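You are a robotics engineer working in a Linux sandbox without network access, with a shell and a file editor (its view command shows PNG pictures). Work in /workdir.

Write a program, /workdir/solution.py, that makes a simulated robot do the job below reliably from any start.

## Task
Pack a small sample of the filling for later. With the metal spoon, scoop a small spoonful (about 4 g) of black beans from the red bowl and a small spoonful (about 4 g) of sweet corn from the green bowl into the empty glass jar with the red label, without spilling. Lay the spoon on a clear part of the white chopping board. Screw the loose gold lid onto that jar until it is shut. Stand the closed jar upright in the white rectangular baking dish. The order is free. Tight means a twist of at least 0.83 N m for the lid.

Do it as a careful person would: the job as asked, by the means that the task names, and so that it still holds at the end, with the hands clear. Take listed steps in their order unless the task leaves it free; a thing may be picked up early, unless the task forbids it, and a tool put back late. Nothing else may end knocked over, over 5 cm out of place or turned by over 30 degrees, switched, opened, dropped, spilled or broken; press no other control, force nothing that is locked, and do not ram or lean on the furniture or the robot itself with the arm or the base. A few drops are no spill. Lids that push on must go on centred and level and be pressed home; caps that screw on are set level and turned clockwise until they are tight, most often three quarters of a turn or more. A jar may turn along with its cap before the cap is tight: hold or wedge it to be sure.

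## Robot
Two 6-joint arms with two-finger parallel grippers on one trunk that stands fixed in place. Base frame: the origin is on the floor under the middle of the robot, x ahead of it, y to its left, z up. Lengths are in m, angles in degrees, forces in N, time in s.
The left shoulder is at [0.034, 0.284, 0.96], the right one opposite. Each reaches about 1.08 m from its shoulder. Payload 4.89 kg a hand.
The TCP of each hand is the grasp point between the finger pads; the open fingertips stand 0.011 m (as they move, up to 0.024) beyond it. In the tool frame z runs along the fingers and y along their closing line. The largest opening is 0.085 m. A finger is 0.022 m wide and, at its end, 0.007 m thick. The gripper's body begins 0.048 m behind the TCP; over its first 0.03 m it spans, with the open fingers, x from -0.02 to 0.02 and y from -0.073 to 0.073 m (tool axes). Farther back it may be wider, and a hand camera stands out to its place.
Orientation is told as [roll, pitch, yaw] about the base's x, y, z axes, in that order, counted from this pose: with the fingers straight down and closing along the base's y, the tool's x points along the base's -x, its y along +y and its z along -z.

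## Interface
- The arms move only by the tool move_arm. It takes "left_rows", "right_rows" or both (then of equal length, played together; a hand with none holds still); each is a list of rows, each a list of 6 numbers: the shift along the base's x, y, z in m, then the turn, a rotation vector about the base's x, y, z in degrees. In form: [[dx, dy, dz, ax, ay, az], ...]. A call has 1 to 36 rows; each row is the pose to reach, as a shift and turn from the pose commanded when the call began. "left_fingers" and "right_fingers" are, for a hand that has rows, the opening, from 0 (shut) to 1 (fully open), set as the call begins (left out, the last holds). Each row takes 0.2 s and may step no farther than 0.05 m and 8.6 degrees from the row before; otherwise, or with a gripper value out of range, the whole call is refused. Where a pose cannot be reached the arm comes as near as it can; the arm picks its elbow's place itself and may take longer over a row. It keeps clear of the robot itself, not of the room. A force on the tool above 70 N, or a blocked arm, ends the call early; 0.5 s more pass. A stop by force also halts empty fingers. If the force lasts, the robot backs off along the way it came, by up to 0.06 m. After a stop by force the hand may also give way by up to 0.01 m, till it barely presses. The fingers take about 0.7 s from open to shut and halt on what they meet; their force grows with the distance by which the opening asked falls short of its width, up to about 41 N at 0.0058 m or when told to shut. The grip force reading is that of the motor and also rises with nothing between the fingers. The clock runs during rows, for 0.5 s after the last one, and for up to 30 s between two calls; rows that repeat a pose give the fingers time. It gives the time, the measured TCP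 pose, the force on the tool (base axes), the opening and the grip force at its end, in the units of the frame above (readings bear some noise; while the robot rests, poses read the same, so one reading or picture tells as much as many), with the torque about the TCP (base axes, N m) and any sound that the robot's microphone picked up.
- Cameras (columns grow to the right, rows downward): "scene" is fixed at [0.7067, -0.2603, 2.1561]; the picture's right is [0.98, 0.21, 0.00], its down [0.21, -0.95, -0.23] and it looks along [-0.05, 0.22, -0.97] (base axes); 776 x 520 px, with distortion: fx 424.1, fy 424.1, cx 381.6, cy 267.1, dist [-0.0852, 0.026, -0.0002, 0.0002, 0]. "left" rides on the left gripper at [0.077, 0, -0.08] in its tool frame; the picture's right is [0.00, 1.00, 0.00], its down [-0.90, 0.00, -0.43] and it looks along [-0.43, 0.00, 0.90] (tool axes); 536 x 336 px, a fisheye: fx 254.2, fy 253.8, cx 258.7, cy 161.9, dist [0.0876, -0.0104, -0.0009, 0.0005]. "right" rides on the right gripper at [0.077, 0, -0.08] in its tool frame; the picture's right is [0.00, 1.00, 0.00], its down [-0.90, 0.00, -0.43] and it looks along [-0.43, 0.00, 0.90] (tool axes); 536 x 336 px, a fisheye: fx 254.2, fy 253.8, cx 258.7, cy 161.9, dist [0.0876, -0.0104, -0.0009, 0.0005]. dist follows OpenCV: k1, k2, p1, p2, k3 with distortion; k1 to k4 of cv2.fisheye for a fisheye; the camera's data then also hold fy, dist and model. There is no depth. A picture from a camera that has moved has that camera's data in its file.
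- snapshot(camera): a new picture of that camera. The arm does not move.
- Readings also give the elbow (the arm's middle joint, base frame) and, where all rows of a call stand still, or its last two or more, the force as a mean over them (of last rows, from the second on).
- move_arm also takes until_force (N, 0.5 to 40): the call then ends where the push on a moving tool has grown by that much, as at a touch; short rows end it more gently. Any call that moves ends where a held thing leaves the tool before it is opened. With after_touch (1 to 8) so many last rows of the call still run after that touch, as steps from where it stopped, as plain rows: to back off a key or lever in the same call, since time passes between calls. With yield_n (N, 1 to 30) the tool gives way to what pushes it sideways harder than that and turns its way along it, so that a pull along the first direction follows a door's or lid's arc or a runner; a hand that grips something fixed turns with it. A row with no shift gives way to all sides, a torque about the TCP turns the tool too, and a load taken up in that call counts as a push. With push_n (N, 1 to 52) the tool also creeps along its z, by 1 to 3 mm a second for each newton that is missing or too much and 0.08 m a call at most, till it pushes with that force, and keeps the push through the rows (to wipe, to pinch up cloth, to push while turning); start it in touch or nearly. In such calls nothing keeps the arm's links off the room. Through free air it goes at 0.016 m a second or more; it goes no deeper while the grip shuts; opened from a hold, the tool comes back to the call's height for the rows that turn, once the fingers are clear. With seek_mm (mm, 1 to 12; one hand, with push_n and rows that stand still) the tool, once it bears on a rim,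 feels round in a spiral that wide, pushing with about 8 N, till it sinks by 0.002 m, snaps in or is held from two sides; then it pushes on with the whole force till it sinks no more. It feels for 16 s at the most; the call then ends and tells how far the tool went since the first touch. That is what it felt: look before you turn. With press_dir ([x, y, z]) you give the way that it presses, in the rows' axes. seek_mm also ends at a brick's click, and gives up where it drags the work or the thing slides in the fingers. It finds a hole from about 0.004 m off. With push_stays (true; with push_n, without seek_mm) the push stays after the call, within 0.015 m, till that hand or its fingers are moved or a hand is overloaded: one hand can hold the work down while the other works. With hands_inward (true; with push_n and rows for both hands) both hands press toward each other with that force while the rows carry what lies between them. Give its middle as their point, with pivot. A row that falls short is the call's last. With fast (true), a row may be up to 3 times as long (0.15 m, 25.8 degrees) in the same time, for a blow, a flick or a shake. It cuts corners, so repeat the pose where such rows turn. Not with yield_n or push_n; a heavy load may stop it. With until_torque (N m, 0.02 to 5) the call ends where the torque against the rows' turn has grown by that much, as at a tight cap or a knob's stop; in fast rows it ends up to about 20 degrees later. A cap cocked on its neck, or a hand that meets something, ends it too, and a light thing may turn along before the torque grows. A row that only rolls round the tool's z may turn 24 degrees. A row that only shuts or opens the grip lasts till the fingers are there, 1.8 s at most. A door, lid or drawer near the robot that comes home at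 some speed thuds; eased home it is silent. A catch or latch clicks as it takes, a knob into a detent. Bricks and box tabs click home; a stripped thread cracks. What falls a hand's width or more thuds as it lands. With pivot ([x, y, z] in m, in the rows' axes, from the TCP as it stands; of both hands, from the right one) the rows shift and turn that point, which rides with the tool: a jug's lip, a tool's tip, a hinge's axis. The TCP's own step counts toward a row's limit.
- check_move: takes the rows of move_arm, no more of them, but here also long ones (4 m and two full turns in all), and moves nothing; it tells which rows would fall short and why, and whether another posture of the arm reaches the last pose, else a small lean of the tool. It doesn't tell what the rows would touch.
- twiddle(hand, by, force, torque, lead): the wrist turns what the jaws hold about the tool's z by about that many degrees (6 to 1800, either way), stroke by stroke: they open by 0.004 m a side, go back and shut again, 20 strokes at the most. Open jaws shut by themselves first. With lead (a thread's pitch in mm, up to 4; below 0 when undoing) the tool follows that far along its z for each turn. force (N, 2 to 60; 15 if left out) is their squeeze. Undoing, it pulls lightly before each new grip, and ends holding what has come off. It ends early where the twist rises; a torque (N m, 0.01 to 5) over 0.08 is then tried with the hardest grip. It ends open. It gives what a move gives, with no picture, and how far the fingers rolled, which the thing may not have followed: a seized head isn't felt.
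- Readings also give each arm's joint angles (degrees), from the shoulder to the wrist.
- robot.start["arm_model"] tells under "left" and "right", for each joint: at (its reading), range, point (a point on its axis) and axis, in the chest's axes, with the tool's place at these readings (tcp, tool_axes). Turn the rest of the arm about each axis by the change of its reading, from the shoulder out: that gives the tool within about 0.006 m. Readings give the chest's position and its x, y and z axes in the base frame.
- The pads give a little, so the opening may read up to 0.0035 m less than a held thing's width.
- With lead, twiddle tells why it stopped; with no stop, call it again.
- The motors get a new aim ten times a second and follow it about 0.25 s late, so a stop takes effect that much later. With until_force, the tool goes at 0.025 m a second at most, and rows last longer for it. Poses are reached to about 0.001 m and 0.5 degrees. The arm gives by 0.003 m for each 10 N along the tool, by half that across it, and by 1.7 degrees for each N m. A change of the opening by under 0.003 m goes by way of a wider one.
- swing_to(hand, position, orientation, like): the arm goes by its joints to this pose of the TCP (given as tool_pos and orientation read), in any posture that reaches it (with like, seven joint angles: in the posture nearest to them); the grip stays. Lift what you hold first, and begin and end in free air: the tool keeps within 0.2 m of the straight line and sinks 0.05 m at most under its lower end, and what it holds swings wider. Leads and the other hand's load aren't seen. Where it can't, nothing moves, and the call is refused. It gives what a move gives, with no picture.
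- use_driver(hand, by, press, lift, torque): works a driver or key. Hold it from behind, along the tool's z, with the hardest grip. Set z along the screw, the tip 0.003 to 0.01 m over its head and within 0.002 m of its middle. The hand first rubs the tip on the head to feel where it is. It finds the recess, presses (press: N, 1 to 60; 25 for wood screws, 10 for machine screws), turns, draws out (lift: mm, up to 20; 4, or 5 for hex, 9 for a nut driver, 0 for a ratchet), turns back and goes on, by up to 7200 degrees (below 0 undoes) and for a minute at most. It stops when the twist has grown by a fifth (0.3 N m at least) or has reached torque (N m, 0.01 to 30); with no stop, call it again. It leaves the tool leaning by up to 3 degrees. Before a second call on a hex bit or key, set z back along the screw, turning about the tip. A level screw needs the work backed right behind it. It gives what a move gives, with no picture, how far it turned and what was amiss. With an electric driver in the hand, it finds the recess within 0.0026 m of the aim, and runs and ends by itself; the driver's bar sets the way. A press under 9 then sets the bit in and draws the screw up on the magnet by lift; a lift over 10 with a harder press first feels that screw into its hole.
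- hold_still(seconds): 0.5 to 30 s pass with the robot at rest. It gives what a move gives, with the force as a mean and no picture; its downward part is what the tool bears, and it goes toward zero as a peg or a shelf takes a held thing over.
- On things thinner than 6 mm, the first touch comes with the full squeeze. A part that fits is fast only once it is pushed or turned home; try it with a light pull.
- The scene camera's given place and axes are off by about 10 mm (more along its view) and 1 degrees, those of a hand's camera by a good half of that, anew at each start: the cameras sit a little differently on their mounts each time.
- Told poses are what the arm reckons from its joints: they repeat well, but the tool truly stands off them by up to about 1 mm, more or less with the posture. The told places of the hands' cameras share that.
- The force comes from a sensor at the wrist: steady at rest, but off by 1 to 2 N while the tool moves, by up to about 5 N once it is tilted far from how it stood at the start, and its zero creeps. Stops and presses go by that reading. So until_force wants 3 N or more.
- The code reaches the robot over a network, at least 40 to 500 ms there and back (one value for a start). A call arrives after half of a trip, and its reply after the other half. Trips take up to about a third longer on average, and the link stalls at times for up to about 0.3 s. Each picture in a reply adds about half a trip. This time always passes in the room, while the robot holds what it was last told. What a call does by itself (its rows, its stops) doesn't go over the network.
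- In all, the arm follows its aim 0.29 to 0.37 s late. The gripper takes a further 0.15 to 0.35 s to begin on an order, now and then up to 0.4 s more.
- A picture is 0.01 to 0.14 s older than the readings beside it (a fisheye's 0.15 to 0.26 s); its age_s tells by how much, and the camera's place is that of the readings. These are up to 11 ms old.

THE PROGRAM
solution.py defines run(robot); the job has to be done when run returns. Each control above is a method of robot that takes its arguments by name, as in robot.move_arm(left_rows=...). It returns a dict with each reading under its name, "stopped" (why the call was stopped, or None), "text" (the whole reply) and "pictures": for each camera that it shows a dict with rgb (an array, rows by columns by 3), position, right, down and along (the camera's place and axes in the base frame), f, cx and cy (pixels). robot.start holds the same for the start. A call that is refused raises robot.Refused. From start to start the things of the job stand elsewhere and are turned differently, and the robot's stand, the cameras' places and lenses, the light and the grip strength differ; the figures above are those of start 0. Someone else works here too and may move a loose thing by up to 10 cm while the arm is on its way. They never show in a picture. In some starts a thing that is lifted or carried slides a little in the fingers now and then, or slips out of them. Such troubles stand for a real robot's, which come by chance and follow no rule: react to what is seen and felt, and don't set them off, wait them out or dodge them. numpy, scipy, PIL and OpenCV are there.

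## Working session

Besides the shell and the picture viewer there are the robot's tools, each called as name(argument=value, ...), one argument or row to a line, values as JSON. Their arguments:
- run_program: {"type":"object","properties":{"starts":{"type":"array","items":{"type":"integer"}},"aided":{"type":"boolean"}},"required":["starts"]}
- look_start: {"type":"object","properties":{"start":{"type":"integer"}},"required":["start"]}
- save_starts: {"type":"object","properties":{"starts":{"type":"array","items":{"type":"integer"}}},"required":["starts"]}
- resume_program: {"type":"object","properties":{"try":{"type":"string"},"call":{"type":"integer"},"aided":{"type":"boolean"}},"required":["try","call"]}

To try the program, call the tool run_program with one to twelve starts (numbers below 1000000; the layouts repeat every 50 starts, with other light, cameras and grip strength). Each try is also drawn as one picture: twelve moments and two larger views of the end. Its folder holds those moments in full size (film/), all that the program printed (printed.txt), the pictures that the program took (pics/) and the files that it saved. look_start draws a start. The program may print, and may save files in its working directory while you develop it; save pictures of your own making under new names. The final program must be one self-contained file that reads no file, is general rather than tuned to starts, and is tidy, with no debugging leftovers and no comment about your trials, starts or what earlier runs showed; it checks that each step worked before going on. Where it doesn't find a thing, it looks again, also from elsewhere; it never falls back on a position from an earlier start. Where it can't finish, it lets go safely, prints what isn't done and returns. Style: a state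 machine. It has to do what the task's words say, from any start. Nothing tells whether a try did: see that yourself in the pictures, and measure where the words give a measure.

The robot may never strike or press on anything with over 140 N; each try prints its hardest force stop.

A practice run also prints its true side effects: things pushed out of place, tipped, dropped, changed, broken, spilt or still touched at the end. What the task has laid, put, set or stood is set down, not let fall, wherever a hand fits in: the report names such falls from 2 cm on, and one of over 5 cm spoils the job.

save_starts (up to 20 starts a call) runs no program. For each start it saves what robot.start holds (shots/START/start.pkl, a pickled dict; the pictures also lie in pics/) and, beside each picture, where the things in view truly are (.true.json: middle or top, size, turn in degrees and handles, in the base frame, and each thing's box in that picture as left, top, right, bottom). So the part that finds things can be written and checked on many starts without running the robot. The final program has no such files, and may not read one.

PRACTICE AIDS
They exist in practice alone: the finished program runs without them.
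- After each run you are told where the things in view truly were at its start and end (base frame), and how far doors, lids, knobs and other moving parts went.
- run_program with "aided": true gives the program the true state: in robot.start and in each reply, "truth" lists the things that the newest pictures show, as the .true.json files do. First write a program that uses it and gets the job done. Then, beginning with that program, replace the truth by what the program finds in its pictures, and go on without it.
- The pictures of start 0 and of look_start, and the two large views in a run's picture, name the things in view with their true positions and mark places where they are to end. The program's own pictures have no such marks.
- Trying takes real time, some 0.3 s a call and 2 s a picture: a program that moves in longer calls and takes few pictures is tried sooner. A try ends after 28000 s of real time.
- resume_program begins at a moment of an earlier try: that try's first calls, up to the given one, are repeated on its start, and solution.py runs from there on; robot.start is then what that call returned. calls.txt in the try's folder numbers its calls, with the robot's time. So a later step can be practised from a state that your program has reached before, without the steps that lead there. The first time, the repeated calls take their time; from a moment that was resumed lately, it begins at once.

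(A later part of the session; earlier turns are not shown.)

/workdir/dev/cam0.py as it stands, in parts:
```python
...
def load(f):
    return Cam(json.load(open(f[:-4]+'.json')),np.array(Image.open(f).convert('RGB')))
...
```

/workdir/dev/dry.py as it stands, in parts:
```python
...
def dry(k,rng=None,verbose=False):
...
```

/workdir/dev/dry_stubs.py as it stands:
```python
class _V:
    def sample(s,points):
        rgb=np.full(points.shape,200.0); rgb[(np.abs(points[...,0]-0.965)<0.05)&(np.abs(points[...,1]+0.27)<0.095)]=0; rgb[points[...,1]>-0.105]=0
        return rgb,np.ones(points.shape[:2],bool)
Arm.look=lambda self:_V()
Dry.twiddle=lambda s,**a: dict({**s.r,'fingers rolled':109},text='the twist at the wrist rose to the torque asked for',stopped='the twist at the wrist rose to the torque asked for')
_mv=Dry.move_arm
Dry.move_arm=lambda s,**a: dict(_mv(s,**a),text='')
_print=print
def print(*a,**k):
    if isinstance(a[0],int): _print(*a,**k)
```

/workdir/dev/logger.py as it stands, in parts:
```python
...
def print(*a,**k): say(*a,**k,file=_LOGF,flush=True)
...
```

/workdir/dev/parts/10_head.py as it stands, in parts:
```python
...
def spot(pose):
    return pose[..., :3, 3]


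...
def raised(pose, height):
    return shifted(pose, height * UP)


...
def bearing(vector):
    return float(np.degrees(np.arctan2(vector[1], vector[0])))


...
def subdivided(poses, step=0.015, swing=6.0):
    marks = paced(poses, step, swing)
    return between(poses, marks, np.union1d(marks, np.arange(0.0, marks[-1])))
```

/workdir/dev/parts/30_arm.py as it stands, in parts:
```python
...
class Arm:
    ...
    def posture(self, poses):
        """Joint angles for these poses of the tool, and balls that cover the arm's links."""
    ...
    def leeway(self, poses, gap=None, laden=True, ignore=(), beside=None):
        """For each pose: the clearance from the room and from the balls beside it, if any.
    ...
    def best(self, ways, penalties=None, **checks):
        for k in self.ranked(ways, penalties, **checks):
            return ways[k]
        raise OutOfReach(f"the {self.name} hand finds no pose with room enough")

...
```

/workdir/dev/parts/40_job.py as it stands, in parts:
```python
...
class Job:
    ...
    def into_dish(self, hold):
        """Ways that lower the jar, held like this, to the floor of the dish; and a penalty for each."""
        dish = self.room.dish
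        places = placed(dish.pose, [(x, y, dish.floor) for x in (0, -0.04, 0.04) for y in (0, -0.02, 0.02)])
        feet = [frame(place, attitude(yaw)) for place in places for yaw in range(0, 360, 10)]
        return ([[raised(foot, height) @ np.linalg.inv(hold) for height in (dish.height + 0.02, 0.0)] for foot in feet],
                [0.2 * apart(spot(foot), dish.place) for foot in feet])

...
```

```bash
cd /workdir && sed -n 290,560p dev/parts/40_job.py; cat dev/logger.py dev/x_cheap.py dev/x_lid.py dev/build.py
```

```text
    def pour(self):
        """Tip the spoon into the jar's mouth, until it is seen to be empty."""
        bowl, jar, spoon, arm = self.to_scoop[0], self.room.jar, self.room.spoon, self.right
        yaw = self.take_stations(self.approaches(jar, pouring(jar), arm.winding(arm.pose)), (0.085, 0.0, 0.0), 0.165)
        load, moved = self.inspect(jar)
        if moved > 0.015:
            return self.pour
        way = arm.carrying(spoon_way(jar, yaw, pouring(jar)))
        arm.follow(way, GENTLE)
        arm.follow(way[::-1], STEADY)
        left_over, _ = self.inspect(jar)
        spoon.level_only = self.spoonful = False
        TAG[0] = "in jar"
        self.view_from(self.left, jar.place + jar.height * UP, 0.13, 90, 22)
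        self.done.add(STEPS[0] if bowl is self.room.beans else STEPS[1])
        self.to_scoop.pop(0)
        return self.next_step()

    def spoon_lay_way(self, places):
        """The best of these places (pose, margin) for the spoon, and the right hand's way to lay it there."""
        options = [(rest, margin, pitch) for rest, margin in places for pitch in (14, 22, 30)]
        ways = [laying(self.right.hold, rest, pitch) for rest, _, pitch in options]
        for k in self.right.ranked([way[:2] + [raised(way[-1], 0.02)] for way in ways],
                                   [0.0003 * pitch - min(margin, 0.03) for _, margin, pitch in options],
                                   need=0.015, laden=False, gap=0.04):
            return options[k][0], ways[k]
        raise OutOfReach("no clear place for the spoon is within reach")

    def release_spoon(self, rest, way):
        self.right.follow([raised(way[1], 0.008)], STEADY)
        self.right.follow(way[1:], (0.005, 4.0), until_force=8)
        self.right.let_go(0.04, 0.05)
        self.room.spoon.rest = rest

    def lay_spoon(self):
        """Lay the spoon where the board is bare, and see that it lies there."""
        board, spoon, arm = self.room.board, self.room.spoon, self.right
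        view = self.view_from(self.left, board.place, 0.4, 58)
        self.sight(board, [view])
        self.left.rest()
        places = sorted(clear_places(board, view), key=lambda place: apart(spot(place[0]), arm.base) - 10 * place[1])
        rest, way = self.spoon_lay_way(places[:150])
        arm.go(way[0])
        views = [self.view_from(self.left, board.place, 0.4, 58), arm.look()]
        if self.sight(board, views[:1]) > 0.01:
            return self.lay_spoon
        self.refit(spoon, views)
        self.release_spoon(*self.spoon_lay_way([(rest, 0.0)]))
        arm.grip(WIDEST_GAP)
        if self.sight(spoon, [self.left.look(), self.view_from(arm, spoon.place, 0.24, 65)]) > 0.02:
            return self.pick_spoon
        self.done.add("spoon on the board")
        return self.next_step()

    # -- the lid

    def side_grips(self, dip):
        """Ways in which a hand closes in on the jar's side, its camera below it."""
        middle = self.room.jar.place + (0.082 + 0.0003 * dip) * UP
        grips = [drawn_back(frame(middle, aim(yaw, dip, 180)), 0.00022 * dip) for yaw in range(-180, 180, 10)]
        return [[drawn_back(grip, 0.085), drawn_back(grip, 0.055), drawn_back(grip, 0.025), grip] for grip in grips]

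    def seize_jar(self, arm, way):
        """Close in on the jar by this way, steering by the hand's camera, and grip it."""
        jar, before = self.room.jar, self.room.jar.place
        arm.go(way[0], gap=WIDEST_GAP)
        for pose in (way[1], way[-1]):
            seen, score = settled(jar, jar.rest, [arm.look()], jar.outline, 0.009)
            if score < 0.42:
                raise Lost(jar, "is not in front of the hand")
            jar.rest = seen
            arm.follow([shifted(pose, jar.place - before)], (0.012, 4.0))
        arm.grip(0.0)
        if not 0.069 < arm.gap < 0.08:
            raise Lost(jar, "is not between the fingers")
        arm.take(jar)

    def lid_pick_way(self):
        return self.pick_way(self.right, self.room.lid, LID_PICK, (180, 225, 135, 270, 90), WIDEST_GAP)

    def hold_jar(self):
        """The left hand holds the jar still, at a place where the right hand can turn the lid on it."""
        jar, holder, capper = self.room.jar, self.left, self.right
        if holder.held:
            self.put_aside(holder)
        if capper.held:
            capper.rest()
        fetching = list(self.lid_pick_way()) if self.lid_turn is None and not capper.held else []
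        for place in itertools.chain([jar.place], itertools.islice(self.free_places(jar, jar.place, 0.06), 80)):
            turning = [over_jar(place, yaw, -0.01) for yaw in range(60, 301, 30)]
            if not capper.ranked([turning + [over_jar(place, 270, 0.03)]], ignore=(jar,), need=0.012, laden=False):
                continue
            swept = capper.balls(turning + fetching, gap=0.069, laden=False).reshape(-1, 4) - (0, 0, 0, 0.012)
            shift, ways = place - jar.place, self.side_grips(20)
            for k in holder.ranked([way + [shifted(way[-1], shift)] for way in ways], need=0.003, gap=WIDEST_GAP,
                                   ignore=(jar,), beside=swept):
                self.seize_jar(holder, ways[k])
                if shift.any():
                    holder.follow([raised(holder.pose, 0.015)], GENTLE)
                    self.set_down(holder, shifted(ways[k][-1], shift))
                holder.grounded = True
                return self.next_step()
        raise OutOfReach("the hands cannot reach the jar and the lid together")

    def pick_lid(self):
        self.pick(self.right, self.room.lid, self.lid_pick_way, WIDEST_GAP, (0.055, 0.066))
        TAG[0] = "lid in hand"
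        self.right.look()
        return self.set_lid

    def set_lid(self):
        """Set the lid on the neck, press it level, and turn it until the thread has it."""
        arm, jar, lid = self.right, self.room.jar, self.room.lid
        arm.go(over_jar(jar.place, 270, 0.03), STEADY)
        arm.look()
        on_rim = frame(jar.place + jar.height * UP, lid.pose[:3, :3])
        arm.follow(arm.carrying([raised(on_rim, 0.006)]), GENTLE)
        arm.follow(arm.carrying([raised(on_rim, -0.015)]), CREEP, until_force=5)
        print("lid at", on_rim[2, 3] - lid.place[2], arm.reading("force"))
        arm.send(arm.pose[None], push_n=15, seek_mm=5)
        print("lid at", on_rim[2, 3] - lid.place[2], arm.reading("force"), arm.reading("ft_torque"), lid.place - spot(on_rim))
        if on_rim[2, 3] - lid.place[2] < SEATED:
            raise Trouble("the lid does not go over the neck")
        arm.grounded, self.lid_turn = True, 0.0
        for _ in range(4):
            if arm.follow(arm.carrying([lid.pose @ frame(axes=attitude(-45))]), (0.01, 8.0), push_n=6, until_torque=0.5):
                return self.undo_lid
            self.lid_turn += 45
            print("lid at", on_rim[2, 3] - lid.place[2], arm.reading("force"), arm.reading("ft_torque"))
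        self.left.hold = np.linalg.inv(self.left.pose) @ shifted(jar.pose, (lid.place - jar.place) * (1, 1, 0))
        arm.part_with_held()
        lid.rest = None
        return self.tighten

    def tighten(self):
        """Turn the lid on, stroke by stroke, until the twist has risen far enough."""
        arm, jar = self.right, self.room.jar
        grasp = over_jar(jar.place, 180, -CLOSED)
        arm.grip(WIDEST_GAP)
        if np.linalg.norm(spot(arm.pose) - spot(grasp)) > 0.008:
            arm.go(raised(grasp, 0.04))
        arm.follow([grasp], (0.008, 8.0))
        reply = self.link.call("twiddle", hand=arm.name, by=720, force=40, torque=TIGHT, lead=3)
        self.lid_turn += abs(reply["fingers rolled"])
        print("turned", self.lid_turn, reply["stopped"], [k for k in reply if "left" not in k and "right" not in k])
        if "asked" not in (reply["stopped"] or ""):
            raise Trouble("the lid does not come tight")
        if self.lid_turn < 200:
            return self.undo_lid
        arm.let_go(WIDEST_GAP, 0.04)
        TAG[0] = "lid on"
        arm.look()
        self.done.add("lid tight")
        arm.rest()
        self.left.let_go(WIDEST_GAP, 0.085)
        return self.grip_jar

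    def undo_lid(self):
        """Turn a lid that has jammed on the thread off again."""
        arm, lid = self.right, self.room.lid
        if arm.held:
            arm.part_with_held()
        lid.rest = None
        self.link.call("twiddle", hand=arm.name, by=-720, force=40, lead=-3)
        if arm.gap > 0.066:
            raise Trouble("the lid does not come off")
        lid.rest, self.lid_turn = frame(spot(arm.pose) - LID_PICK * UP), None
        arm.take(lid)
        arm.follow([raised(arm.pose, 0.03)], GENTLE)
        raise Trouble("the lid has jammed on the neck")

    # -- the dish

    def into_dish(self, hold):
        """Ways that lower the jar, held like this, to the floor of the dish; and a penalty for each."""
        dish = self.room.dish
        places = placed(dish.pose, [(x, y, dish.floor) for x in (0, -0.04, 0.04) for y in (0, -0.02, 0.02)])
        feet = [frame(place, attitude(yaw)) for place in places for yaw in range(0, 360, 10)]
        return ([[raised(foot, height) @ np.linalg.inv(hold) for height in (dish.height + 0.02, 0.0)] for foot in feet],
                [0.2 * apart(spot(foot), dish.place) for foot in feet])

    def grip_jar(self):
        """Take the jar so that the hand will clear the dish's rim."""
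        jar = self.room.jar
        self.sight(self.room.dish, [self.view_from(self.left, self.room.dish.place, 0.38, 58)])
        for arm, dip in itertools.product(self.arms, (35, 27)):
            ways = self.side_grips(dip)
            for k in arm.ranked(ways, ignore=(jar,), gap=WIDEST_GAP, need=0.008)[:2]:
                if arm.ranked(*self.into_dish(np.linalg.inv(ways[k][-1]) @ jar.pose), ignore=(jar,), gap=0.075):
                    arm.partner.rest()
                    self.seize_jar(arm, ways[k])
                    TAG[0] = "jar gripped"
                    arm.look()
                    arm.follow([raised(arm.pose, 0.015)], GENTLE)
                    return self.carry_jar
        raise OutOfReach("no hand can bring the jar to the dish")

    def carry_jar(self):
        """Stand the jar in the dish, and see that it stands there."""
        jar, dish = self.room.jar, self.room.dish
        arm = jar.carrier
        above, down = arm.best(*self.into_dish(arm.hold), laden=False)
        arm.go(above, STEADY)
        if self.sight(dish, [self.view_from(arm.partner, dish.place, 0.42, 58)]) > 0.01:
            arm.partner.rest()
            return self.carry_jar
        TAG[0] = "over dish"
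        arm.look()
        arm.follow([raised(down, 0.02)], GENTLE)
        if not arm.follow([raised(down, -0.008)], CREEP, until_force=4):
            raise Trouble("the jar meets no floor in the dish")
        arm.let_go(WIDEST_GAP, 0.09)
        self.sight(jar, [self.view_from(arm, jar.place + 0.1 * UP, 0.3, 50)])
        if jar.place[2] < self.room.counter + dish.floor / 2:
            return self.grip_jar
        self.done.add("jar in the dish")
        arm.rest()
        return None

    # -- setbacks

    def put_aside(self, arm):
        """Set down what the hand holds, on the nearest free part of the counter."""
        thing = arm.held
        places = itertools.islice(self.free_places(thing, thing.place, 0.11 if thing is self.room.spoon else 0.06), 40)
        rests = [frame(place, attitude(thing.yaw + turn)) for place in places for turn in (0, -45, 45)]
        if thing is self.room.spoon and arm is self.right:
            rest, way = self.spoon_lay_way([(rest, 0.0) for rest in rests])
            arm.go(way[0], STEADY)
            self.release_spoon(rest, way)
        else:
            ways = [[raised(pose, 0.02)] for pose in arm.carrying(rests)]
            self.set_down(arm, raised(arm.best(ways, [0.0001 * k for k in range(len(ways))])[0], -0.02))
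            arm.let_go(arm.gap + 0.03, 0.07)

    def recover(self):
        """Let go of what stands, back off, and find what has gone astray."""
        trouble, jar = self.trouble, self.room.jar
        for arm in (self.right, self.left):
            if arm.held and not arm.grounded:
                arm.follow([raised(arm.pose, 0.05)], GENTLE)
            elif arm.held is not jar:
                arm.let_go(arm.gap + 0.03, 0.06)
                arm.grip(WIDEST_GAP)
        if self.lid_turn is not None:
            self.room.lid.rest = None
        if isinstance(trouble, Lost):
            self.search(trouble.thing)
        return self.next_step()

    def give_up(self):
        """Put down what the hands hold and tell what is left to do."""
        for arm in (self.right, self.left):
            with contextlib.suppress(Trouble):
                if arm.held and not arm.grounded:
                    self.put_aside(arm)
                else:
                    arm.let_go(arm.gap + 0.03, 0.07)
        print("Not done:", ", ".join(step for step in STEPS if step not in self.done))
        return None


def run(robot):
    job = Job(robot)
    job.run(job.survey)


# ---- development logging
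import pickle, traceback, functools
LOG={'views':[],'events':[]}; TAG=['']; CTX={}
NAMES={'bean bowl':'bean bowl','corn bowl':'corn bowl','sauce jar':'jar','lid':'lid','spoon':'spoon','chopping board':'board','dish':'dish'}
np.set_printoptions(suppress=True,precision=4,linewidth=200)
_LOGF=open('log.txt','w'); say=print
def print(*a,**k): say(*a,**k,file=_LOGF,flush=True)
def now(): return CTX['job'].link.readings['t']
def true_of(thing):
    for t in CTX['job'].link.readings.get('truth') or []:
        if NAMES.get(t['name'])==thing.name and (thing.name!='board' or 'top' in t): return t
_vinit=View.__init__
def _vlog(self,picture,hand,err,balls):
    _vinit(self,picture,hand,err,balls)
    e=dict(hand=hand,err=np.array(err),balls=balls.astype(np.float32),origin=self.told_origin,sum=int(self.rgb.sum()),tag=TAG[0])
    job=CTX.get('job')
    if job and hasattr(job,'arms'):
        for A in job.arms: e[A.name]=dict(pose=A.pose,gap=A.gap,hold=A.hold,held=A.held.name if A.held else None)
        r=job.link.readings; e['t']=r['t']; e['truth']=r.get('truth')
        e['belief']={t.name:t.pose for t in job.room.things if t.rest is not None}; e['counter']=job.room.counter
        for A in job.arms:
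            t=A.held and true_of(A.held)
            if t and A.name==hand: print('  %.0f held %s off %s tilt %s gap %.4f'%(r['t'],A.held.name,((t['centre']-placed(A.held.pose,[(0,0,A.held.height/2)])[0])@A.held.pose[:3,:3]*1000).round(1),t.get('tilt'),A.gap))
    LOG['views'].append(e); self.entry=e; self.index=len(LOG['views'])-1
View.__init__=_vlog
_climb=climb
def climb(*a,**k):
    r=_climb(*a,**k); CTX.setdefault('scores',[]).append(r[1]); return r
def wrapm(name,after=None,before=None):
    f=getattr(Job,name)
    @functools.wraps(f)
    def g(self,*a,**k):
        c=before(self,*a,**k) if before else None
        r=f(self,*a,**k)
        if after: after(self,r,c,*a,**k)
        return r
    setattr(Job,name,g)
wrapm('__init__',before=lambda self,robot: CTX.update(job=self))
def err_of(thing):
    t=true_of(thing)
    if not t: return ''
    return 'err %s'%((thing.place[:2]-np.array(t.get('centre') or t['top'])[:2])*1000).round(1)
_settled=settled
def settled(thing,pose,views,signs=None,reach=0.0):
    r=_settled(thing,pose,views,signs,reach)
    if signs is not None:
        t=true_of(thing); print('  %.0f own view %s %.2f moved %s'%(now(),thing.name,r[1],((spot(r[0])-spot(pose))*1000).round(1)),'err %s'%((spot(r[0])-t['centre'])[:2]*1000).round(1) if t else '')
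    return r
def _loc(self,r,c,thing,views,*a,**k):
    sc=sorted(CTX['scores'],reverse=True)
    print('  %.0f locate %s %s views %s best %.2f rest %s'%(now(),thing.name,r,[v.index for v in views][-2:],sc[0] if sc else 0,' '.join('%.2f'%s for s in sc[1:4])), '%s %d %s'%(thing.place[:2].round(4),round(thing.yaw),err_of(thing)) if r else '')
wrapm('locate',_loc,lambda self,*a,**k: CTX.update(scores=[]))
def _refit(self,r,c,sp,views):
    d=np.linalg.inv(c)@sp.pose
    for v in views: v.entry['spoon']=sp.pose
    t=true_of(sp)
    print('  %.0f refit %s %.2f views %s shift %s turn %s'%(now(),sp.name,CTX['scores'][-1],[v.index for v in views],(spot(d)*1000).round(1),Rotation.from_matrix(d[:3,:3]).as_rotvec(True).round(1)), 'err %s'%((placed(sp.pose,[(0,0,sp.height/2)])[0]-t['centre'])*1000).round(1) if t else '')
wrapm('refit',_refit,lambda self,sp,views: sp.pose)
_cal=calibrate
def calibrate(*a):
    r=_cal(*a); print('  calibrated z %.4f'%r[1],len(r[2]),(r[0]['left']*1000).round(1),(r[0]['right']*1000).round(1)); return r
def _insp(self,r,c,vessel):
    b=self.to_scoop[0]; LOG['views'][-2]['tag']='load %s %.4f'%(b.filling,b.depth); print('load %s %s depth %.4f -> %.2f g (%d)'%(vessel.name,b.filling,b.depth,r[0],r[0]*b.cover))
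wrapm('inspect',_insp)
def snapshot_state(job,state):
    return dict(state=state,calls=CTX.get('calls',0),counter=job.room.counter,rest=[t.rest for t in job.room.things],
        arms=[(a.mount_error,a.held.name if a.held else None,a.hold,a.grounded) for a in job.arms],
        to_scoop=[b.name for b in job.to_scoop],done=set(job.done),bare=job.bare,lid_turn=job.lid_turn,spoonful=job.spoonful,extra=[{k:v for k,v in t.__dict__.items() if k in('handled','level_only','depth','given')} for t in job.room.things])
def restore(job,s):
    job.room.counter=s['counter']; by={t.name:t for t in job.room.things}
    for t,r in zip(job.room.things,s['rest']): t.rest=r
    for a,(e,h,hold,anch) in zip(job.arms,s['arms']):
        a.mount_error,a.hold,a.grounded=e,hold,anch
        if h: a.held=by[h]; by[h].carrier=a
    job.to_scoop=[by[n] for n in s['to_scoop']]; job.done=set(s['done'])
    job.bare,job.lid_turn,job.spoonful=s['bare'],s['lid_turn'],s['spoonful']
    for t,e in zip(job.room.things,s['extra']): t.__dict__.update(e)
for _n in [n for n in 'survey feel_counter pick_spoon fetch_spoon pass_spoon scoop pour lay_spoon hold_jar pick_lid set_lid tighten undo_lid carry_jar grip_jar finish recover give_up'.split() if hasattr(Job,n)]:
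    def _b(self,*a,_n=_n,**k):
        TAG[0]=_n; print('== %s t=%.0f call=%d'%(_n,now(),CTX.get('calls',0))); LOG['events'].append(snapshot_state(self,_n))
        if _n==globals().get('STOP_AT'): raise SystemExit
    wrapm(_n,before=_b)
_call=Link.call
def _lcall(self,control,**a):
    before=self.readings; r=_call(self,control,**a); CTX['calls']=CTX.get('calls',0)+1
    if any('sound' in k or 'heard' in k for k in r): print('  %.0f'%r['t'],{k:r[k] for k in r if 'sound' in k or 'heard' in k})
    if control=='move_arm' and not r.get('stopped') and 'push_n' not in a:
        for n in('left','right'):
            if n+'_rows' in a:
                miss=np.array(r[n+'_tool_pos'])-before[n+'_tool_pos']-np.array(a[n+'_rows'][-1][:3])
                if np.linalg.norm(miss)>0.003: print('  %.0f SHORT %s miss %s at %s %s q %s'%(r['t'],n,(miss*1000).round(),r[n+'_tool_pos'],r[n+'_orientation'],r[n+'_joint angles']),[l for l in r['text'].splitlines() if not l.startswith(('left_','right_','t:','chest'))])
    if r.get('stopped'): print('  %.0f stop [%s] %s'%(r['t'],control,r['stopped'][:70]),'L',np.array(r['left_tool_pos']),np.array(r['left_force']),'R',np.array(r['right_tool_pos']),np.array(r['right_force']))
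    return r
Link.call=_lcall
_run=run
def run(robot):
    try:
        if globals().get('RESUME'):
            s=pickle.loads(RESUME); CTX['calls']=s['calls']
            robot.start.setdefault('arm_model',s['arm_model']); LOG['arm_model']=s['arm_model']
            job=Job(robot); restore(job,s); job.run(getattr(job,s['state']))
        else:
            LOG['arm_model']=robot.start['arm_model']; _run(robot)
    except SystemExit: pass
    except Exception: print(traceback.format_exc(limit=-6)); say(traceback.format_exc(limit=-1)[-300:])
    finally:
        print('end t=%.0f'%now()); say(sorted(CTX['job'].done)); pickle.dump(LOG,open('log.pkl','wb'))
_survey=Job.survey
def survey(self):
    _survey(self); self.done|=set(STEPS[:2]); self.to_scoop=[]
    return self.next_step()
Job.survey=survey
_survey=Job.survey
def survey(self):
    _survey(self); self.done|=set(STEPS[:3]); self.to_scoop=[]
    return self.next_step()
Job.survey=survey
"""build.py [final] [extra=file] [resume=dir:state[:n]] [stop=state]"""
import sys,glob,pickle
opt=dict(a.split('=',1) if '=' in a else (a,1) for a in sys.argv[1:])
src=''.join(open(f).read().rstrip()+'\n\n\n' for f in sorted(glob.glob('/workdir/dev/parts/*.py'))).rstrip()+'\n'
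if 'final' not in opt:
    if 'extra' in opt: src+='\n\n'+open(opt['extra']).read()
    src+=open('/workdir/dev/logger.py').read()
    if 'stop' in opt: src+='STOP_AT=%r\n'%opt['stop']
    if 'resume' in opt:
        d,state,*n=opt['resume'].split(':'); log=pickle.load(open(glob.glob('/workdir/'+d+'/**/log.pkl',recursive=True)[0],'rb'))
        s=[e for e in log['events'] if e['state']==state][int(n[0]) if n else 0]; s['arm_model']=log.get('arm_model')
        src+='RESUME=%r\n'%pickle.dumps(s); print('resume',d,'call',s['calls'])
open('/workdir/solution.py','w').write(src); compile(src,'solution.py','exec')
```

```bash
cd /workdir && cat dev/dry.py; cat dev/dryall.sh
```

```text
import sys; sys.path.insert(0,'/workdir/dev')
exec(open('/workdir/dev/off.py').read())
import traceback
TAG=['']; EXPERIMENT={'black':[0.003],'yellow':[0.008]}
class Dry(FakeRobot):
    def move_arm(s,**a):
        if 'until_force' in a and s.state in('hold_jar','set_lid','carry_jar','lay_spoon'): 
            r=FakeRobot.move_arm(s,**a); s.stops(a); r=dict(s.r,stopped='as much as was asked')
        else: r=FakeRobot.move_arm(s,**a); r['stopped']=None
        for n in('left','right'):
            if a.get(n+'_fingers')==0: r[n+'_finger_gap']=s.r[n+'_finger_gap']={'pick_spoon':0.0076,'fetch_spoon':0.0076,'pass_spoon':0.012,'pick_lid':0.061,'set_lid':0.061,'tighten':0.061,'hold_jar':0.075,'grip_jar':0.075}.get(s.state,0)
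        return r
    def stops(s,a):
        for n in('left','right'):
            if n+'_rows' in a and s.state!='lay_spoon': s.r[n+'_tool_pos']=s.r[n+'_tool_pos']+0.008*UP
        return True
def dry(k,rng=None,verbose=False):
    rb=Dry(k); job=Job(rb); T=true_things(k); job.room.counter=0.91
    if rng is not None:
        for _ in range(100):
            n=rng.choice(['jar','lid','spoon','beans','corn']); P=shifted(T[n],heading(rng.uniform(0,360))*rng.uniform(0.04,0.1))
            if P[0,3]>0.45 and all(apart(spot(P),spot(T[m]))>(0.13 if m not in('board','dish') else 0.2) for m in T if m!=n): T[n]=P; break
    for n,p in T.items(): getattr(job.room,n).rest=p@frame((-0.02*(n=='board'),0,0))
    job.locate=lambda *a,**k: True; job.refit=lambda *a:None
    state=job.survey; out=[]
    while state:
        rb.state=state.__name__; r0=rb.rows; t=time.time()
        try: state=state()
        except Trouble as e: out.append(f'FAIL {rb.state}: {e}'); break
        out.append(f'{rb.state[:9]} {rb.rows-r0}'+(f'({time.time()-t:.0f}s)' if time.time()-t>2.5 else ''))
        if len(out)>30: break
    print(k,' | '.join(out),flush=True); return job
Arm.look=lambda self:None; Arm.view_of=lambda *a:None
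settled=lambda thing,pose,views,*a,**k:(pose,1.0); load_on=lambda p,v,f:320 if f=='black' else 640
calibrate=lambda *a:({'left':0,'right':0},0.91,np.array([(x,y,0.91) for x in np.arange(0.5,0.8,0.02) for y in np.arange(-0.5,0.6,0.02)]))
if os.path.exists('/workdir/dev/dry_stubs.py'): exec(open('/workdir/dev/dry_stubs.py').read())
if __name__=='__main__':
    seed=int(os.environ.get('SEED',0))
    for k in map(int,sys.argv[1:]): dry(k,np.random.default_rng(seed*100+k) if seed else None)
cd /workdir; (python3 dev/dry.py 0 1 2 3 4 5 6 7 8 9 > /tmp/o1 2>&1 &  python3 dev/dry.py 10 11 12 13 14 15 16 17 18 19 > /tmp/o2 2>&1; wait); cat /tmp/o1 /tmp/o2
```

```bash
cd /workdir && cat > /tmp/d1.py <<'E'
import sys; sys.argv=['x']
exec(open('/workdir/dev/dry.py').read().split("if __name__")[0])
for k in (0,6,9):
    job=dry(k); arm=job.room.jar.carrier
    above,down=arm.best(*job.into_dish(arm.hold),laden=False)
    for n,p in (('start',arm.pose),('above',above),('down',down)):
        print(n,spot(p).round(3),arm.posture(p[None])[0].round(0),arm.leeway([p]).round(4),round(bearing(p[:3,2])))
    way=subdivided([arm.pose,raised(arm.pose,0.07),above],0.04,15)
    print(np.c_[arm.posture(way)[0].round(0),arm.leeway(way).round(3)])
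E
python3 /tmp/d1.py
```

```text
0 survey 116 | pick_spoo 25 | pass_spoo 51 | scoop 69 | pour 62 | scoop 46 | pour 87 | lay_spoon 89 | hold_jar 39 | pick_lid 32 | set_lid 73 | tighten 45 | grip_jar 62 | FAIL carry_jar: the left hand finds no clear route
6 survey 115 | pick_spoo 42 | pass_spoo 65 | scoop 63 | pour 60 | scoop 49 | pour 70 | lay_spoon 89 | hold_jar 36 | pick_lid 34 | set_lid 76 | tighten 48 | grip_jar 64 | FAIL carry_jar: the left hand finds no clear route
9 survey 116 | pick_spoo 43 | pass_spoo 66 | scoop 70 | pour 59 | scoop 47 | pour 81 | lay_spoon 87 | hold_jar 37 | pick_lid 32 | set_lid 72 | tighten 46 | grip_jar 64 | FAIL carry_jar: the left hand finds no clear route
```

```bash
cd /workdir && cat dev/dry_stubs.py; cat dev/off.py | head -60
```

```text
class _V:
    def sample(s,points):
        rgb=np.full(points.shape,200.0); rgb[(np.abs(points[...,0]-0.965)<0.05)&(np.abs(points[...,1]+0.27)<0.095)]=0; rgb[points[...,1]>-0.105]=0
        return rgb,np.ones(points.shape[:2],bool)
Arm.look=lambda self:_V()
Dry.twiddle=lambda s,**a: dict({**s.r,'fingers rolled':109},text='the twist at the wrist rose to the torque asked for',stopped='the twist at the wrist rose to the torque asked for')
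_mv=Dry.move_arm
Dry.move_arm=lambda s,**a: dict(_mv(s,**a),text='')
_print=print
def print(*a,**k):
    if isinstance(a[0],int): _print(*a,**k)
"""offline helpers"""
import glob, json, os, sys, time, pickle
from PIL import Image
for _f in sorted(glob.glob('/workdir/dev/parts/*.py')): exec(compile(open(_f).read(),_f,'exec'))
np.set_printoptions(suppress=True,precision=4,linewidth=200)
def loadpic(f):
    d=json.load(open(f[:-4]+'.json')); d['rgb']=np.array(Image.open(f).convert('RGB')); return d
def loadrun(d):
    """views of a run, with the log's entries"""
    log=pickle.load(open(glob.glob(d+'/**/log.pkl',recursive=True)[0],'rb')); out=[]
    fs=[f for f in sorted(glob.glob(d+'/pics/*.png')) if 'scene' not in f]
    for e in log['views']:
        for f in fs:
            if e['hand'] in os.path.basename(f) and np.allclose(json.load(open(f[:-4]+'.json'))['position'],e['origin'],atol=1e-6) and np.array(Image.open(f).convert('RGB')).sum()==e['sum']:
                v=View(loadpic(f),e['hand'],e['err'],e['balls']); v.file=f; v.log=e; v.tag=e['tag']; out.append(v); fs.remove(f); break
        else: print('no picture for',e['tag'])
    return out,log
def plane(v,o,ex,ey,w,h,res):
    a,b=np.meshgrid((np.arange(w)-w/2)*res,(np.arange(h)-h/2)*res)
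    return v.sample(np.array(o)+a[...,None]*np.array(ex)+b[...,None]*np.array(ey))[0].astype(np.uint8)
from cam0 import grid
def save(im,f='/tmp/a.png'): Image.fromarray(np.clip(im,0,255).astype(np.uint8)).save(f)
def tile(ims,cols):
    h=max(i.shape[0] for i in ims);w=max(i.shape[1] for i in ims)
    out=np.zeros((h*((len(ims)+cols-1)//cols),w*cols,3),np.uint8)
    for k,i in enumerate(ims):
        if i.ndim==2: i=np.dstack([i]*3)
        out[(k//cols)*h:(k//cols)*h+i.shape[0],(k%cols)*w:(k%cols)*w+i.shape[1]]=np.clip(i,0,255)
    return out
NAMES={'bean bowl':'beans','corn bowl':'corn','sauce jar':'jar','lid':'lid','spoon':'spoon','chopping board':'board','dish':'dish'}
def true_things(s):
    T={}
    for f in glob.glob(f'/workdir/shots/{s%50}/pics/*.true.json'):
        for t in json.load(open(f))['things']: T[NAMES[t['name']]]=frame(at_height(t.get('centre') or t['top'],0.91),attitude(t['yaw']))
    if 'lid' not in T: T['lid']=frame(spot(T['board'])+[-0.36,-0.03,0],attitude(-90))
    return T
class FakeRobot:
    """kinematic stand-in"""
    class Refused(Exception): pass
    def __init__(s,k):
        s.start=pickle.load(open(f'/workdir/shots/{k}/start.pkl','rb')); s.r=dict(s.start); s.rows=0; s.calls=0
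    def move_arm(s,**a):
        for n in('left','right'):
            if n+'_rows' in a:
                rows=np.array(a[n+'_rows']); s.rows+=len(rows); s.calls+=1; assert len(rows)<=36,len(rows)
                P=np.array([np.eye(4)]+[frame(r[:3],Rotation.from_rotvec(r[3:],True).as_matrix()) for r in rows]); l,t=strides(P)
                assert l.max()<=0.05 and t.max()<=8.6,(l,t)
                s.r[n+'_tool_pos']=np.array(s.r[n+'_tool_pos'])+rows[-1,:3]
                s.r[n+'_orientation']=(Rotation.from_rotvec(rows[-1,3:],True)*Rotation.from_euler('xyz',s.r[n+'_orientation'],True)).as_euler('xyz',True)
                if n+'_fingers' in a: s.r[n+'_finger_gap']=a[n+'_fingers']*0.085
        return dict(s.r)
def fake(k):
    room=Room(0.91); link=Link(FakeRobot(k)); L,R=Arm(link,'left',room),Arm(link,'right',room); L.partner,R.partner=R,L
    for n,p in true_things(k).items(): getattr(room,n).rest=p
    return room,L,R
def dataset():
    D={}
    for k,(vl,e,z) in pickle.load(open('/tmp/data.pkl','rb')).items():
        vs=[]
        for f,l in vl:
```

```bash
cd /workdir && sed -i 's/print(n,/_print(n,/; s/print(np/_print(np/' /tmp/d1.py && python3 /tmp/d1.py
```

```text
0 survey 116 | pick_spoo 25 | pass_spoo 51 | scoop 69 | pour 62 | scoop 46 | pour 87 | lay_spoon 89 | hold_jar 39 | pick_lid 32 | set_lid 73 | tighten 45 | grip_jar 62 | FAIL carry_jar: the left hand finds no clear route
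start [0.565 0.018 1.022] [[ 42.  41.  57.  62. 134. 137.]] [0.015] 80
above [0.915 0.172 1.093] [[ 12.  40.  69. 162. 108.  13.]] [0.026] 10
down [0.915 0.172 1.013] [[ 12.  45.  74. 172. 108.  13.]] [-0.054] 10
[[ 42.     41.     57.     62.    134.    137.      0.015]
 [ 42.     41.     52.     56.    134.    137.      0.028]
 [ 42.     41.     48.     52.    134.    137.      0.028]
 [ 41.     40.     50.     55.    136.    134.      0.025]
 [ 39.     37.     57.     67.    140.    123.      0.015]
 [ 37.     34.     63.     83.    144.    108.      0.   ]
 [ 34.     33.     69.    101.    145.     91.     -0.02 ]
 [ 32.     33.     73.    119.    144.     74.     -0.003]
 [ 28.     34.     75.    135.    140.     58.      0.015]
 [ 25.     35.     76.    146.    135.     44.      0.026]
 [ 21.     36.     75.    155.    128.     33.      0.026]
 [ 17.     38.     73.    160.    120.     23.      0.026]
 [ 14.     40.     70.    162.    111.     16.      0.026]
 [ 12.     40.     69.    162.    108.     13.      0.026]]
6 survey 115 | pick_spoo 42 | pass_spoo 65 | scoop 63 | pour 60 | scoop 49 | pour 70 | lay_spoon 89 | hold_jar 36 | pick_lid 34 | set_lid 76 | tighten 48 | grip_jar 64 | FAIL carry_jar: the left hand finds no clear route
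start [0.478 0.166 1.022] [[ 35.  21.  88.  71. 132. 140.]] [0.015] 90
above [0.91  0.235 1.093] [[ -6.  36.  75. 156.  54. -31.]] [0.026] -40
down [0.91  0.235 1.013] [[ -6.  41.  80. 165.  54. -31.]] [-0.054] -40
[[ 35.     21.     88.     71.    132.    140.      0.015]
 [ 35.     20.     84.     65.    132.    140.      0.031]
 [ 35.     19.     81.     61.    132.    140.      0.031]
 [ 35.     18.     82.     64.    134.    137.      0.028]
 [ 34.     16.     88.     79.    141.    121.      0.014]
 [ 32.     14.     95.    102.    145.     99.     -0.015]
 [ 29.     14.    100.    128.    144.     74.     -0.003]
 [ 25.     16.    103.    150.    138.     51.      0.011]
 [ 21.     17.    104.    165.    128.     33.      0.015]
 [ 15.     18.    104.    173.    115.     19.      0.026]
 [ 10.     20.    102.    176.    101.      8.      0.026]
 [  4.     23.     98.    176.     87.     -2.      0.026]
 [ -1.     27.     92.    172.     73.    -12.      0.026]
 [ -4.     32.     83.    164.     61.    -23.      0.026]
 [ -6.     36.     75.    156.     54.    -31.      0.026]]
9 survey 116 | pick_spoo 43 | pass_spoo 66 | scoop 70 | pour 59 | scoop 47 | pour 81 | lay_spoon 87 | hold_jar 37 | pick_lid 32 | set_lid 72 | tighten 46 | grip_jar 64 | FAIL carry_jar: the left hand finds no clear route
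start [0.507 0.09  1.022] [[ 39.  32.  72.  62. 130. 144.]] [0.015] 90
above [0.903 0.252 1.093] [[ 13.  42.  64. 147. 131.  37.]] [0.026] 40
down [0.903 0.252 1.013] [[ 13.  47.  69. 156. 131.  37.]] [-0.054] 40
[[ 39.     32.     72.     62.    130.    144.      0.015]
 [ 39.     31.     68.     57.    130.    144.      0.036]
 [ 39.     30.     64.     53.    130.    144.      0.036]
 [ 38.     30.     65.     54.    131.    143.      0.034]
 [ 36.     30.     66.     60.    135.    135.      0.025]
 [ 34.     29.     68.     68.    139.    127.      0.011]
 [ 31.     29.     70.     77.    142.    117.      0.011]
 [ 29.     29.     72.     88.    144.    106.     -0.004]
 [ 27.     30.     74.    100.    145.     94.     -0.019]
 [ 24.     31.     74.    112.    145.     81.     -0.015]
 [ 22.     33.     74.    123.    143.     69.      0.007]
 [ 19.     36.     72.    133.    141.     58.      0.015]
 [ 17.     38.     69.    140.    137.     49.      0.022]
 [ 14.     41.     65.    145.    133.     41.      0.026]
 [ 13.     42.     64.    147.    131.     37.      0.026]]
```

```bash
cd /workdir && cat /tmp/t22.py; echo ------; cat /tmp/t25.py; echo ------; cat /tmp/t30.py; ls runs runs/017; python3 - <<'E'
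import pickle,glob
log=pickle.load(open(glob.glob('/workdir/runs/017/**/log.pkl',recursive=True)[0],'rb'))
for t in log['views'][-1]['truth'] or []: print(t)
E
```

```text
import sys; sys.path.insert(0,'/workdir/dev')
exec(open('/workdir/dev/off.py').read())
ims=[]
for d,idx in (('runs/017_start60',[18,19,25,26,29]),('runs/017_start57',[20,21]),('runs/017_start58',[19,29])):
    vs,log=loadrun(d)
    for i in idx:
        v=vs[i]; J=Jar(); t=[x for x in v.log['truth'] if x['name']=='sauce jar']
        P0=frame(np.array(t[0]['centre'])-0.079*UP)
        ims.append(overlay(v,J,P0,outline=np.concatenate([w for k,w,_ in J.flanks((v.origin-spot(P0))@P0[:3,:3])])))
save(tile(ims,3),'/tmp/jar.png')
------
import sys; sys.path.insert(0,'/workdir/dev')
exec(open('/workdir/dev/off.py').read())
class C: pass
vs,log=loadrun('runs/016_start50')
for i,th,hand in ((24,Lid(),'right'),(25,Lid(),'right'),(22,Jar(),'left'),(26,Jar(),'left'),(31,Jar(),'left'),(32,Jar(),'left')):
    v=vs[i]; c=C(); c.pose=v.log[hand]['pose']; P=v.log['belief'][th.name]
    P=frame(spot(P),attitude(bearing(c.pose[:3,1])-90)); c.hold=np.linalg.inv(c.pose)@P; th.carrier=c
    t=time.time(); Q,s=in_hand(th,[v]); d=np.linalg.inv(P)@Q
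    tr=[x for x in v.log['truth'] if NAMES.get(x['name'])==th.name]
    print(i,th.name,'%.2f'%s,(spot(d)*1000).round(1),Rotation.from_matrix(d[:3,:3]).as_rotvec(True).round(1),'belief err',((placed(P,[(0,0,th.height/2)])[0]-tr[0]['centre'])@P[:3,:3]*1000).round(1) if tr else '','%.1fs'%(time.time()-t))
for d,idx in (('runs/016_start50',[11,14,29]),('runs/016_start60',[11,14])):
    vs,log=loadrun(d); T=true_things(int(d[-2:]))
    for i in idx:
        v=vs[i]; J=Jar(); t=[x for x in v.log['truth'] if x['name']=='sauce jar']
        P0=frame(at_height(t[0]['centre'],0.91)) if t else T['jar']
        P,s=settled(J,shifted(P0,(0.004,-0.004,0)),[v],(),0.009)
        print(d[-2:],i,'%.2f'%s,((spot(P)-spot(P0))@attitude(bearing(spot(P0)-v.origin))*1000).round(1),'false',[round(settled(J,shifted(P0,0.05*heading(y)),[v],(),0.009)[1],2) for y in range(0,360,45)])
------
import sys; sys.path.insert(0,'/workdir/dev')
exec(open('/workdir/dev/off.py').read())
class C: pass
for d in sys.argv[1:]:
    vs,log=loadrun(d)
    idx=[i for i,v in enumerate(vs) if 'spoon' in v.log]
    for i in idx[::2]:
        v=vs[i+1]; hand='left' if v.log['left']['held']=='spoon' else 'right'
        th=Spoon(); c=C(); c.pose=v.log[hand]['pose']; c.hold=v.log[hand]['hold']; th.carrier=c
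        t=time.time(); Q,s=in_hand(th,vs[i:i+2]); tr=[x for w in vs[i:i+2] for x in w.log['truth'] or [] if x['name']=='spoon']
        e=Rotation.from_matrix(Q[:3,:3]).as_euler('ZYX',True)
        print(d[-2:],i,hand,'%.2f'%s,'ypr',e.round(1),'tilt %.0f'%np.degrees(np.arccos(Q[2,2])),('true tilt %s yaw %s err %s'%(tr[0].get('tilt'),tr[0]['yaw'],((placed(Q,[(0,0,0.009)])[0]-tr[0]['centre'])@Q[:3,:3]*1000).round(1))) if tr else '','%.1fs'%(time.time()-t))
runs:
002_start3
003_start12
004_start17
005_start15
005_start17
006_start17
007_start17
008_start13
009_start17
010_start3
012_start50
012_start52
013_start51
013_start54
013_start55
013_start57
013_start58
013_start60
013_start62
013_start66
013_start68
013_start69
014_start50
014_start51
015_start52
015_start53
016_start50
016_start60
017_start57
017_start58
017_start60
017_start63
018_start63
019_start0ls: cannot access 'runs/017': No such file or directory
Traceback (most recent call last):
  File "<stdin>", line 2, in <module>
IndexError: list index out of range
```

```bash
cd /workdir && python3 - <<'E'
import pickle,glob
log=pickle.load(open(glob.glob('/workdir/runs/017_start60/**/log.pkl',recursive=True)[0],'rb'))
for t in log['views'][-1]['truth'] or []: print(t)
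for t in log['views'][4]['truth'] or []: print(t)
E
grep -h "own view" runs/01[67]*/log.txt runs/01[67]*/*/log.txt 2>/dev/null; python3 /tmp/t22.py
```

```text
{'name': 'spoon', 'centre': [0.883, -0.229, 0.928], 'size': [0.189, 0.039, 0.018], 'yaw': 77.0, 'tilt': 4, 'foot_top_z': [0.918, 0.938], 'handles': [[0.877, -0.255, 0.927]]}
{'name': 'bean bowl', 'centre': [0.595, 0.359, 0.947], 'size': [0.124, 0.124, 0.074], 'yaw': 6.0, 'tilt': 0, 'foot_top_z': [0.91, 0.984]}
{'name': 'sauce jar', 'centre': [0.926, 0.226, 0.995], 'size': [0.076, 0.076, 0.158], 'yaw': -106.0, 'tilt': 0, 'foot_top_z': [0.916, 1.074]}
{'name': 'corn bowl', 'centre': [0.697, -0.122, 0.946], 'size': [0.112, 0.112, 0.072], 'yaw': 11.0, 'tilt': 0, 'foot_top_z': [0.91, 0.982]}
{'name': 'chopping board', 'top': [0.96, -0.27, 0.919], 'size': [0.33, 0.25], 'yaw': -88.0}
{'name': 'dish', 'top': [0.949, 0.213, 0.916], 'size': [0.236, 0.166], 'yaw': 66.0}
{'name': 'lid', 'centre': [0.926, 0.226, 1.07], 'size': [0.061, 0.06, 0.014], 'yaw': 172.0, 'tilt': 0, 'foot_top_z': [1.063, 1.077]}
{'name': 'baking dish', 'centre': [0.949, 0.213, 0.94], 'size': [0.33, 0.21, 0.06], 'yaw': 66.0, 'tilt': 0, 'foot_top_z': [0.91, 0.97], 'handles': [[0.884, 0.07, 0.966], [1.014, 0.356, 0.966]]}
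{'name': 'jalapeno piece', 'centre': [0.978, -0.203, 0.921], 'size': [0.008, 0.007, 0.005], 'yaw': -82.0, 'tilt': 0, 'foot_top_z': [0.919, 0.924]}
{'name': 'jalapeno piece', 'centre': [0.972, -0.207, 0.922], 'size': [0.007, 0.01, 0.006], 'yaw': -92.0, 'tilt': 0, 'foot_top_z': [0.919, 0.925]}
{'name': 'jalapeno piece', 'centre': [0.95, -0.228, 0.928], 'size': [0.011, 0.009, 0.006], 'yaw': -99.0, 'tilt': 83, 'foot_top_z': [0.922, 0.934]}
{'name': 'jalapeno piece', 'centre': [0.958, -0.221, 0.922], 'size': [0.015, 0.012, 0.006], 'yaw': -89.0, 'tilt': 0, 'foot_top_z': [0.919, 0.925]}
{'name': 'jalapeno piece', 'centre': [0.945, -0.231, 0.922], 'size': [0.007, 0.008, 0.006], 'yaw': -94.0, 'tilt': 0, 'foot_top_z': [0.919, 0.925]}
{'name': 'jalapeno piece', 'centre': [0.958, -0.231, 0.927], 'size': [0.008, 0.012, 0.005], 'yaw': -87.0, 'tilt': 45, 'foot_top_z': [0.92, 0.934]}
{'name': 'jalapeno piece', 'centre': [0.968, -0.223, 0.923], 'size': [0.018, 0.008, 0.007], 'yaw': -90.0, 'tilt': 0, 'foot_top_z': [0.919, 0.926]}
{'name': 'jalapeno piece', 'centre': [0.974, -0.226, 0.929], 'size': [0.013, 0.013, 0.007], 'yaw': -86.0, 'tilt': 11, 'foot_top_z': [0.923, 0.934]}
{'name': 'spoon', 'centre': [0.657, 0.524, 0.919], 'size': [0.189, 0.039, 0.018], 'yaw': -5.0, 'tilt': 0, 'foot_top_z': [0.91, 0.928], 'handles': [[0.631, 0.526, 0.918]]}
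{'name': 'bean bowl', 'centre': [0.595, 0.359, 0.947], 'size': [0.124, 0.124, 0.074], 'yaw': 6.0, 'tilt': 0, 'foot_top_z': [0.91, 0.984]}
{'name': 'sauce jar', 'centre': [0.646, 0.152, 0.989], 'size': [0.076, 0.076, 0.158], 'yaw': 171.0, 'tilt': 0, 'foot_top_z': [0.91, 1.068]}
{'name': 'corn bowl', 'centre': [0.697, -0.122, 0.946], 'size': [0.112, 0.112, 0.072], 'yaw': 11.0, 'tilt': 0, 'foot_top_z': [0.91, 0.982]}
{'name': 'chopping board', 'top': [0.96, -0.27, 0.919], 'size': [0.33, 0.25], 'yaw': -88.0}
{'name': 'dish', 'top': [0.949, 0.213, 0.916], 'size': [0.236, 0.166], 'yaw': 66.0}
{'name': 'lid', 'centre': [0.6, -0.3, 0.917], 'size': [0.061, 0.06, 0.014], 'yaw': -90.0, 'tilt': 0, 'foot_top_z': [0.91, 0.924]}
{'name': 'corn tortilla', 'centre': [0.87, 0.602, 0.917], 'corners': [[0.946, 0.595, 0.917], [0.867, 0.678, 0.917], [0.793, 0.609, 0.917], [0.873, 0.525, 0.917]], 'top_z': 0.917, 'own_corners': [[0.797, 0.631, 0.917], [0.842, 0.531, 0.917], [0.941, 0.573, 0.917], [0.898, 0.671, 0.917]], 'lies_open': 1.0}
{'name': 'baking dish', 'centre': [0.949, 0.213, 0.94], 'size': [0.33, 0.21, 0.06], 'yaw': 66.0, 'tilt': 0, 'foot_top_z': [0.91, 0.97], 'handles': [[0.884, 0.07, 0.966], [1.014, 0.356, 0.966]]}
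{'name': 'plate', 'centre': [0.875, 0.61, 0.92], 'size': [0.216, 0.216, 0.019], 'yaw': -90.0, 'tilt': 0, 'foot_top_z': [0.91, 0.929]}
{'name': 'corn tortilla', 'centre': [0.869, 0.617, 0.916], 'corners': [[0.946, 0.636, 0.916], [0.842, 0.688, 0.916], [0.794, 0.608, 0.916], [0.887, 0.542, 0.916]], 'top_z': 0.916, 'own_corners': [[0.824, 0.678, 0.916], [0.814, 0.562, 0.916], [0.922, 0.564, 0.916], [0.924, 0.672, 0.916]], 'lies_open': 1.0}
{'name': 'corn tortilla', 'centre': [0.884, 0.607, 0.92], 'corners': [[0.963, 0.607, 0.92], [0.874, 0.685, 0.92], [0.807, 0.626, 0.921], [0.874, 0.528, 0.92]], 'top_z': 0.921, 'own_corners': [[0.815, 0.576, 0.921], [0.916, 0.535, 0.92], [0.959, 0.627, 0.92], [0.851, 0.681, 0.921]], 'lies_open': 1.0}
{'name': 'corn tortilla', 'centre': [0.878, 0.615, 0.919], 'corners': [[0.936, 0.662, 0.918], [0.845, 0.685, 0.919], [0.812, 0.573, 0.919], [0.919, 0.55, 0.919]], 'top_z': 0.919, 'own_corners': [[0.804, 0.613, 0.919], [0.868, 0.537, 0.919], [0.954, 0.616, 0.919], [0.877, 0.694, 0.918]], 'lies_open': 1.0}
  152 own view jar 0.47 moved [0.7 1.  0. ] err [2.  0.3]
  155 own view jar 0.52 moved [-3.  -1.8  0. ] err [-1.  -1.5]
  128 own view jar 0.58 moved [0.3 1.8 0. ] err [-0.2  2.3]
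  131 own view jar 0.60 moved [1.2 0.  0. ] err [1.  2.3]
  227 own view jar 0.63 moved [ 1.7  2.2 -0. ] err [-1.2  2.4]
  230 own view jar 0.63 moved [-0.2  0.   0. ] err [-1.4  2.4]
  160 own view jar 0.44 moved [ 0.5 -0.5  0. ] err [ 2.  -0.5]
  164 own view jar 0.45 moved [-0.8 -0.5  0. ] err [ 1.2 -1. ]
  272 own view jar 0.56 moved [-5.9 -9.6 -0. ] err [-6.  -7.4]
  276 own view jar 0.64 moved [1.3 0.6 0. ] err [-4.7 -6.8]
  147 own view jar 0.70 moved [3.  3.5 0. ] err [1.5 2.8]
  150 own view jar 0.70 moved [0. 0. 0.] err [1.5 2.8]
```

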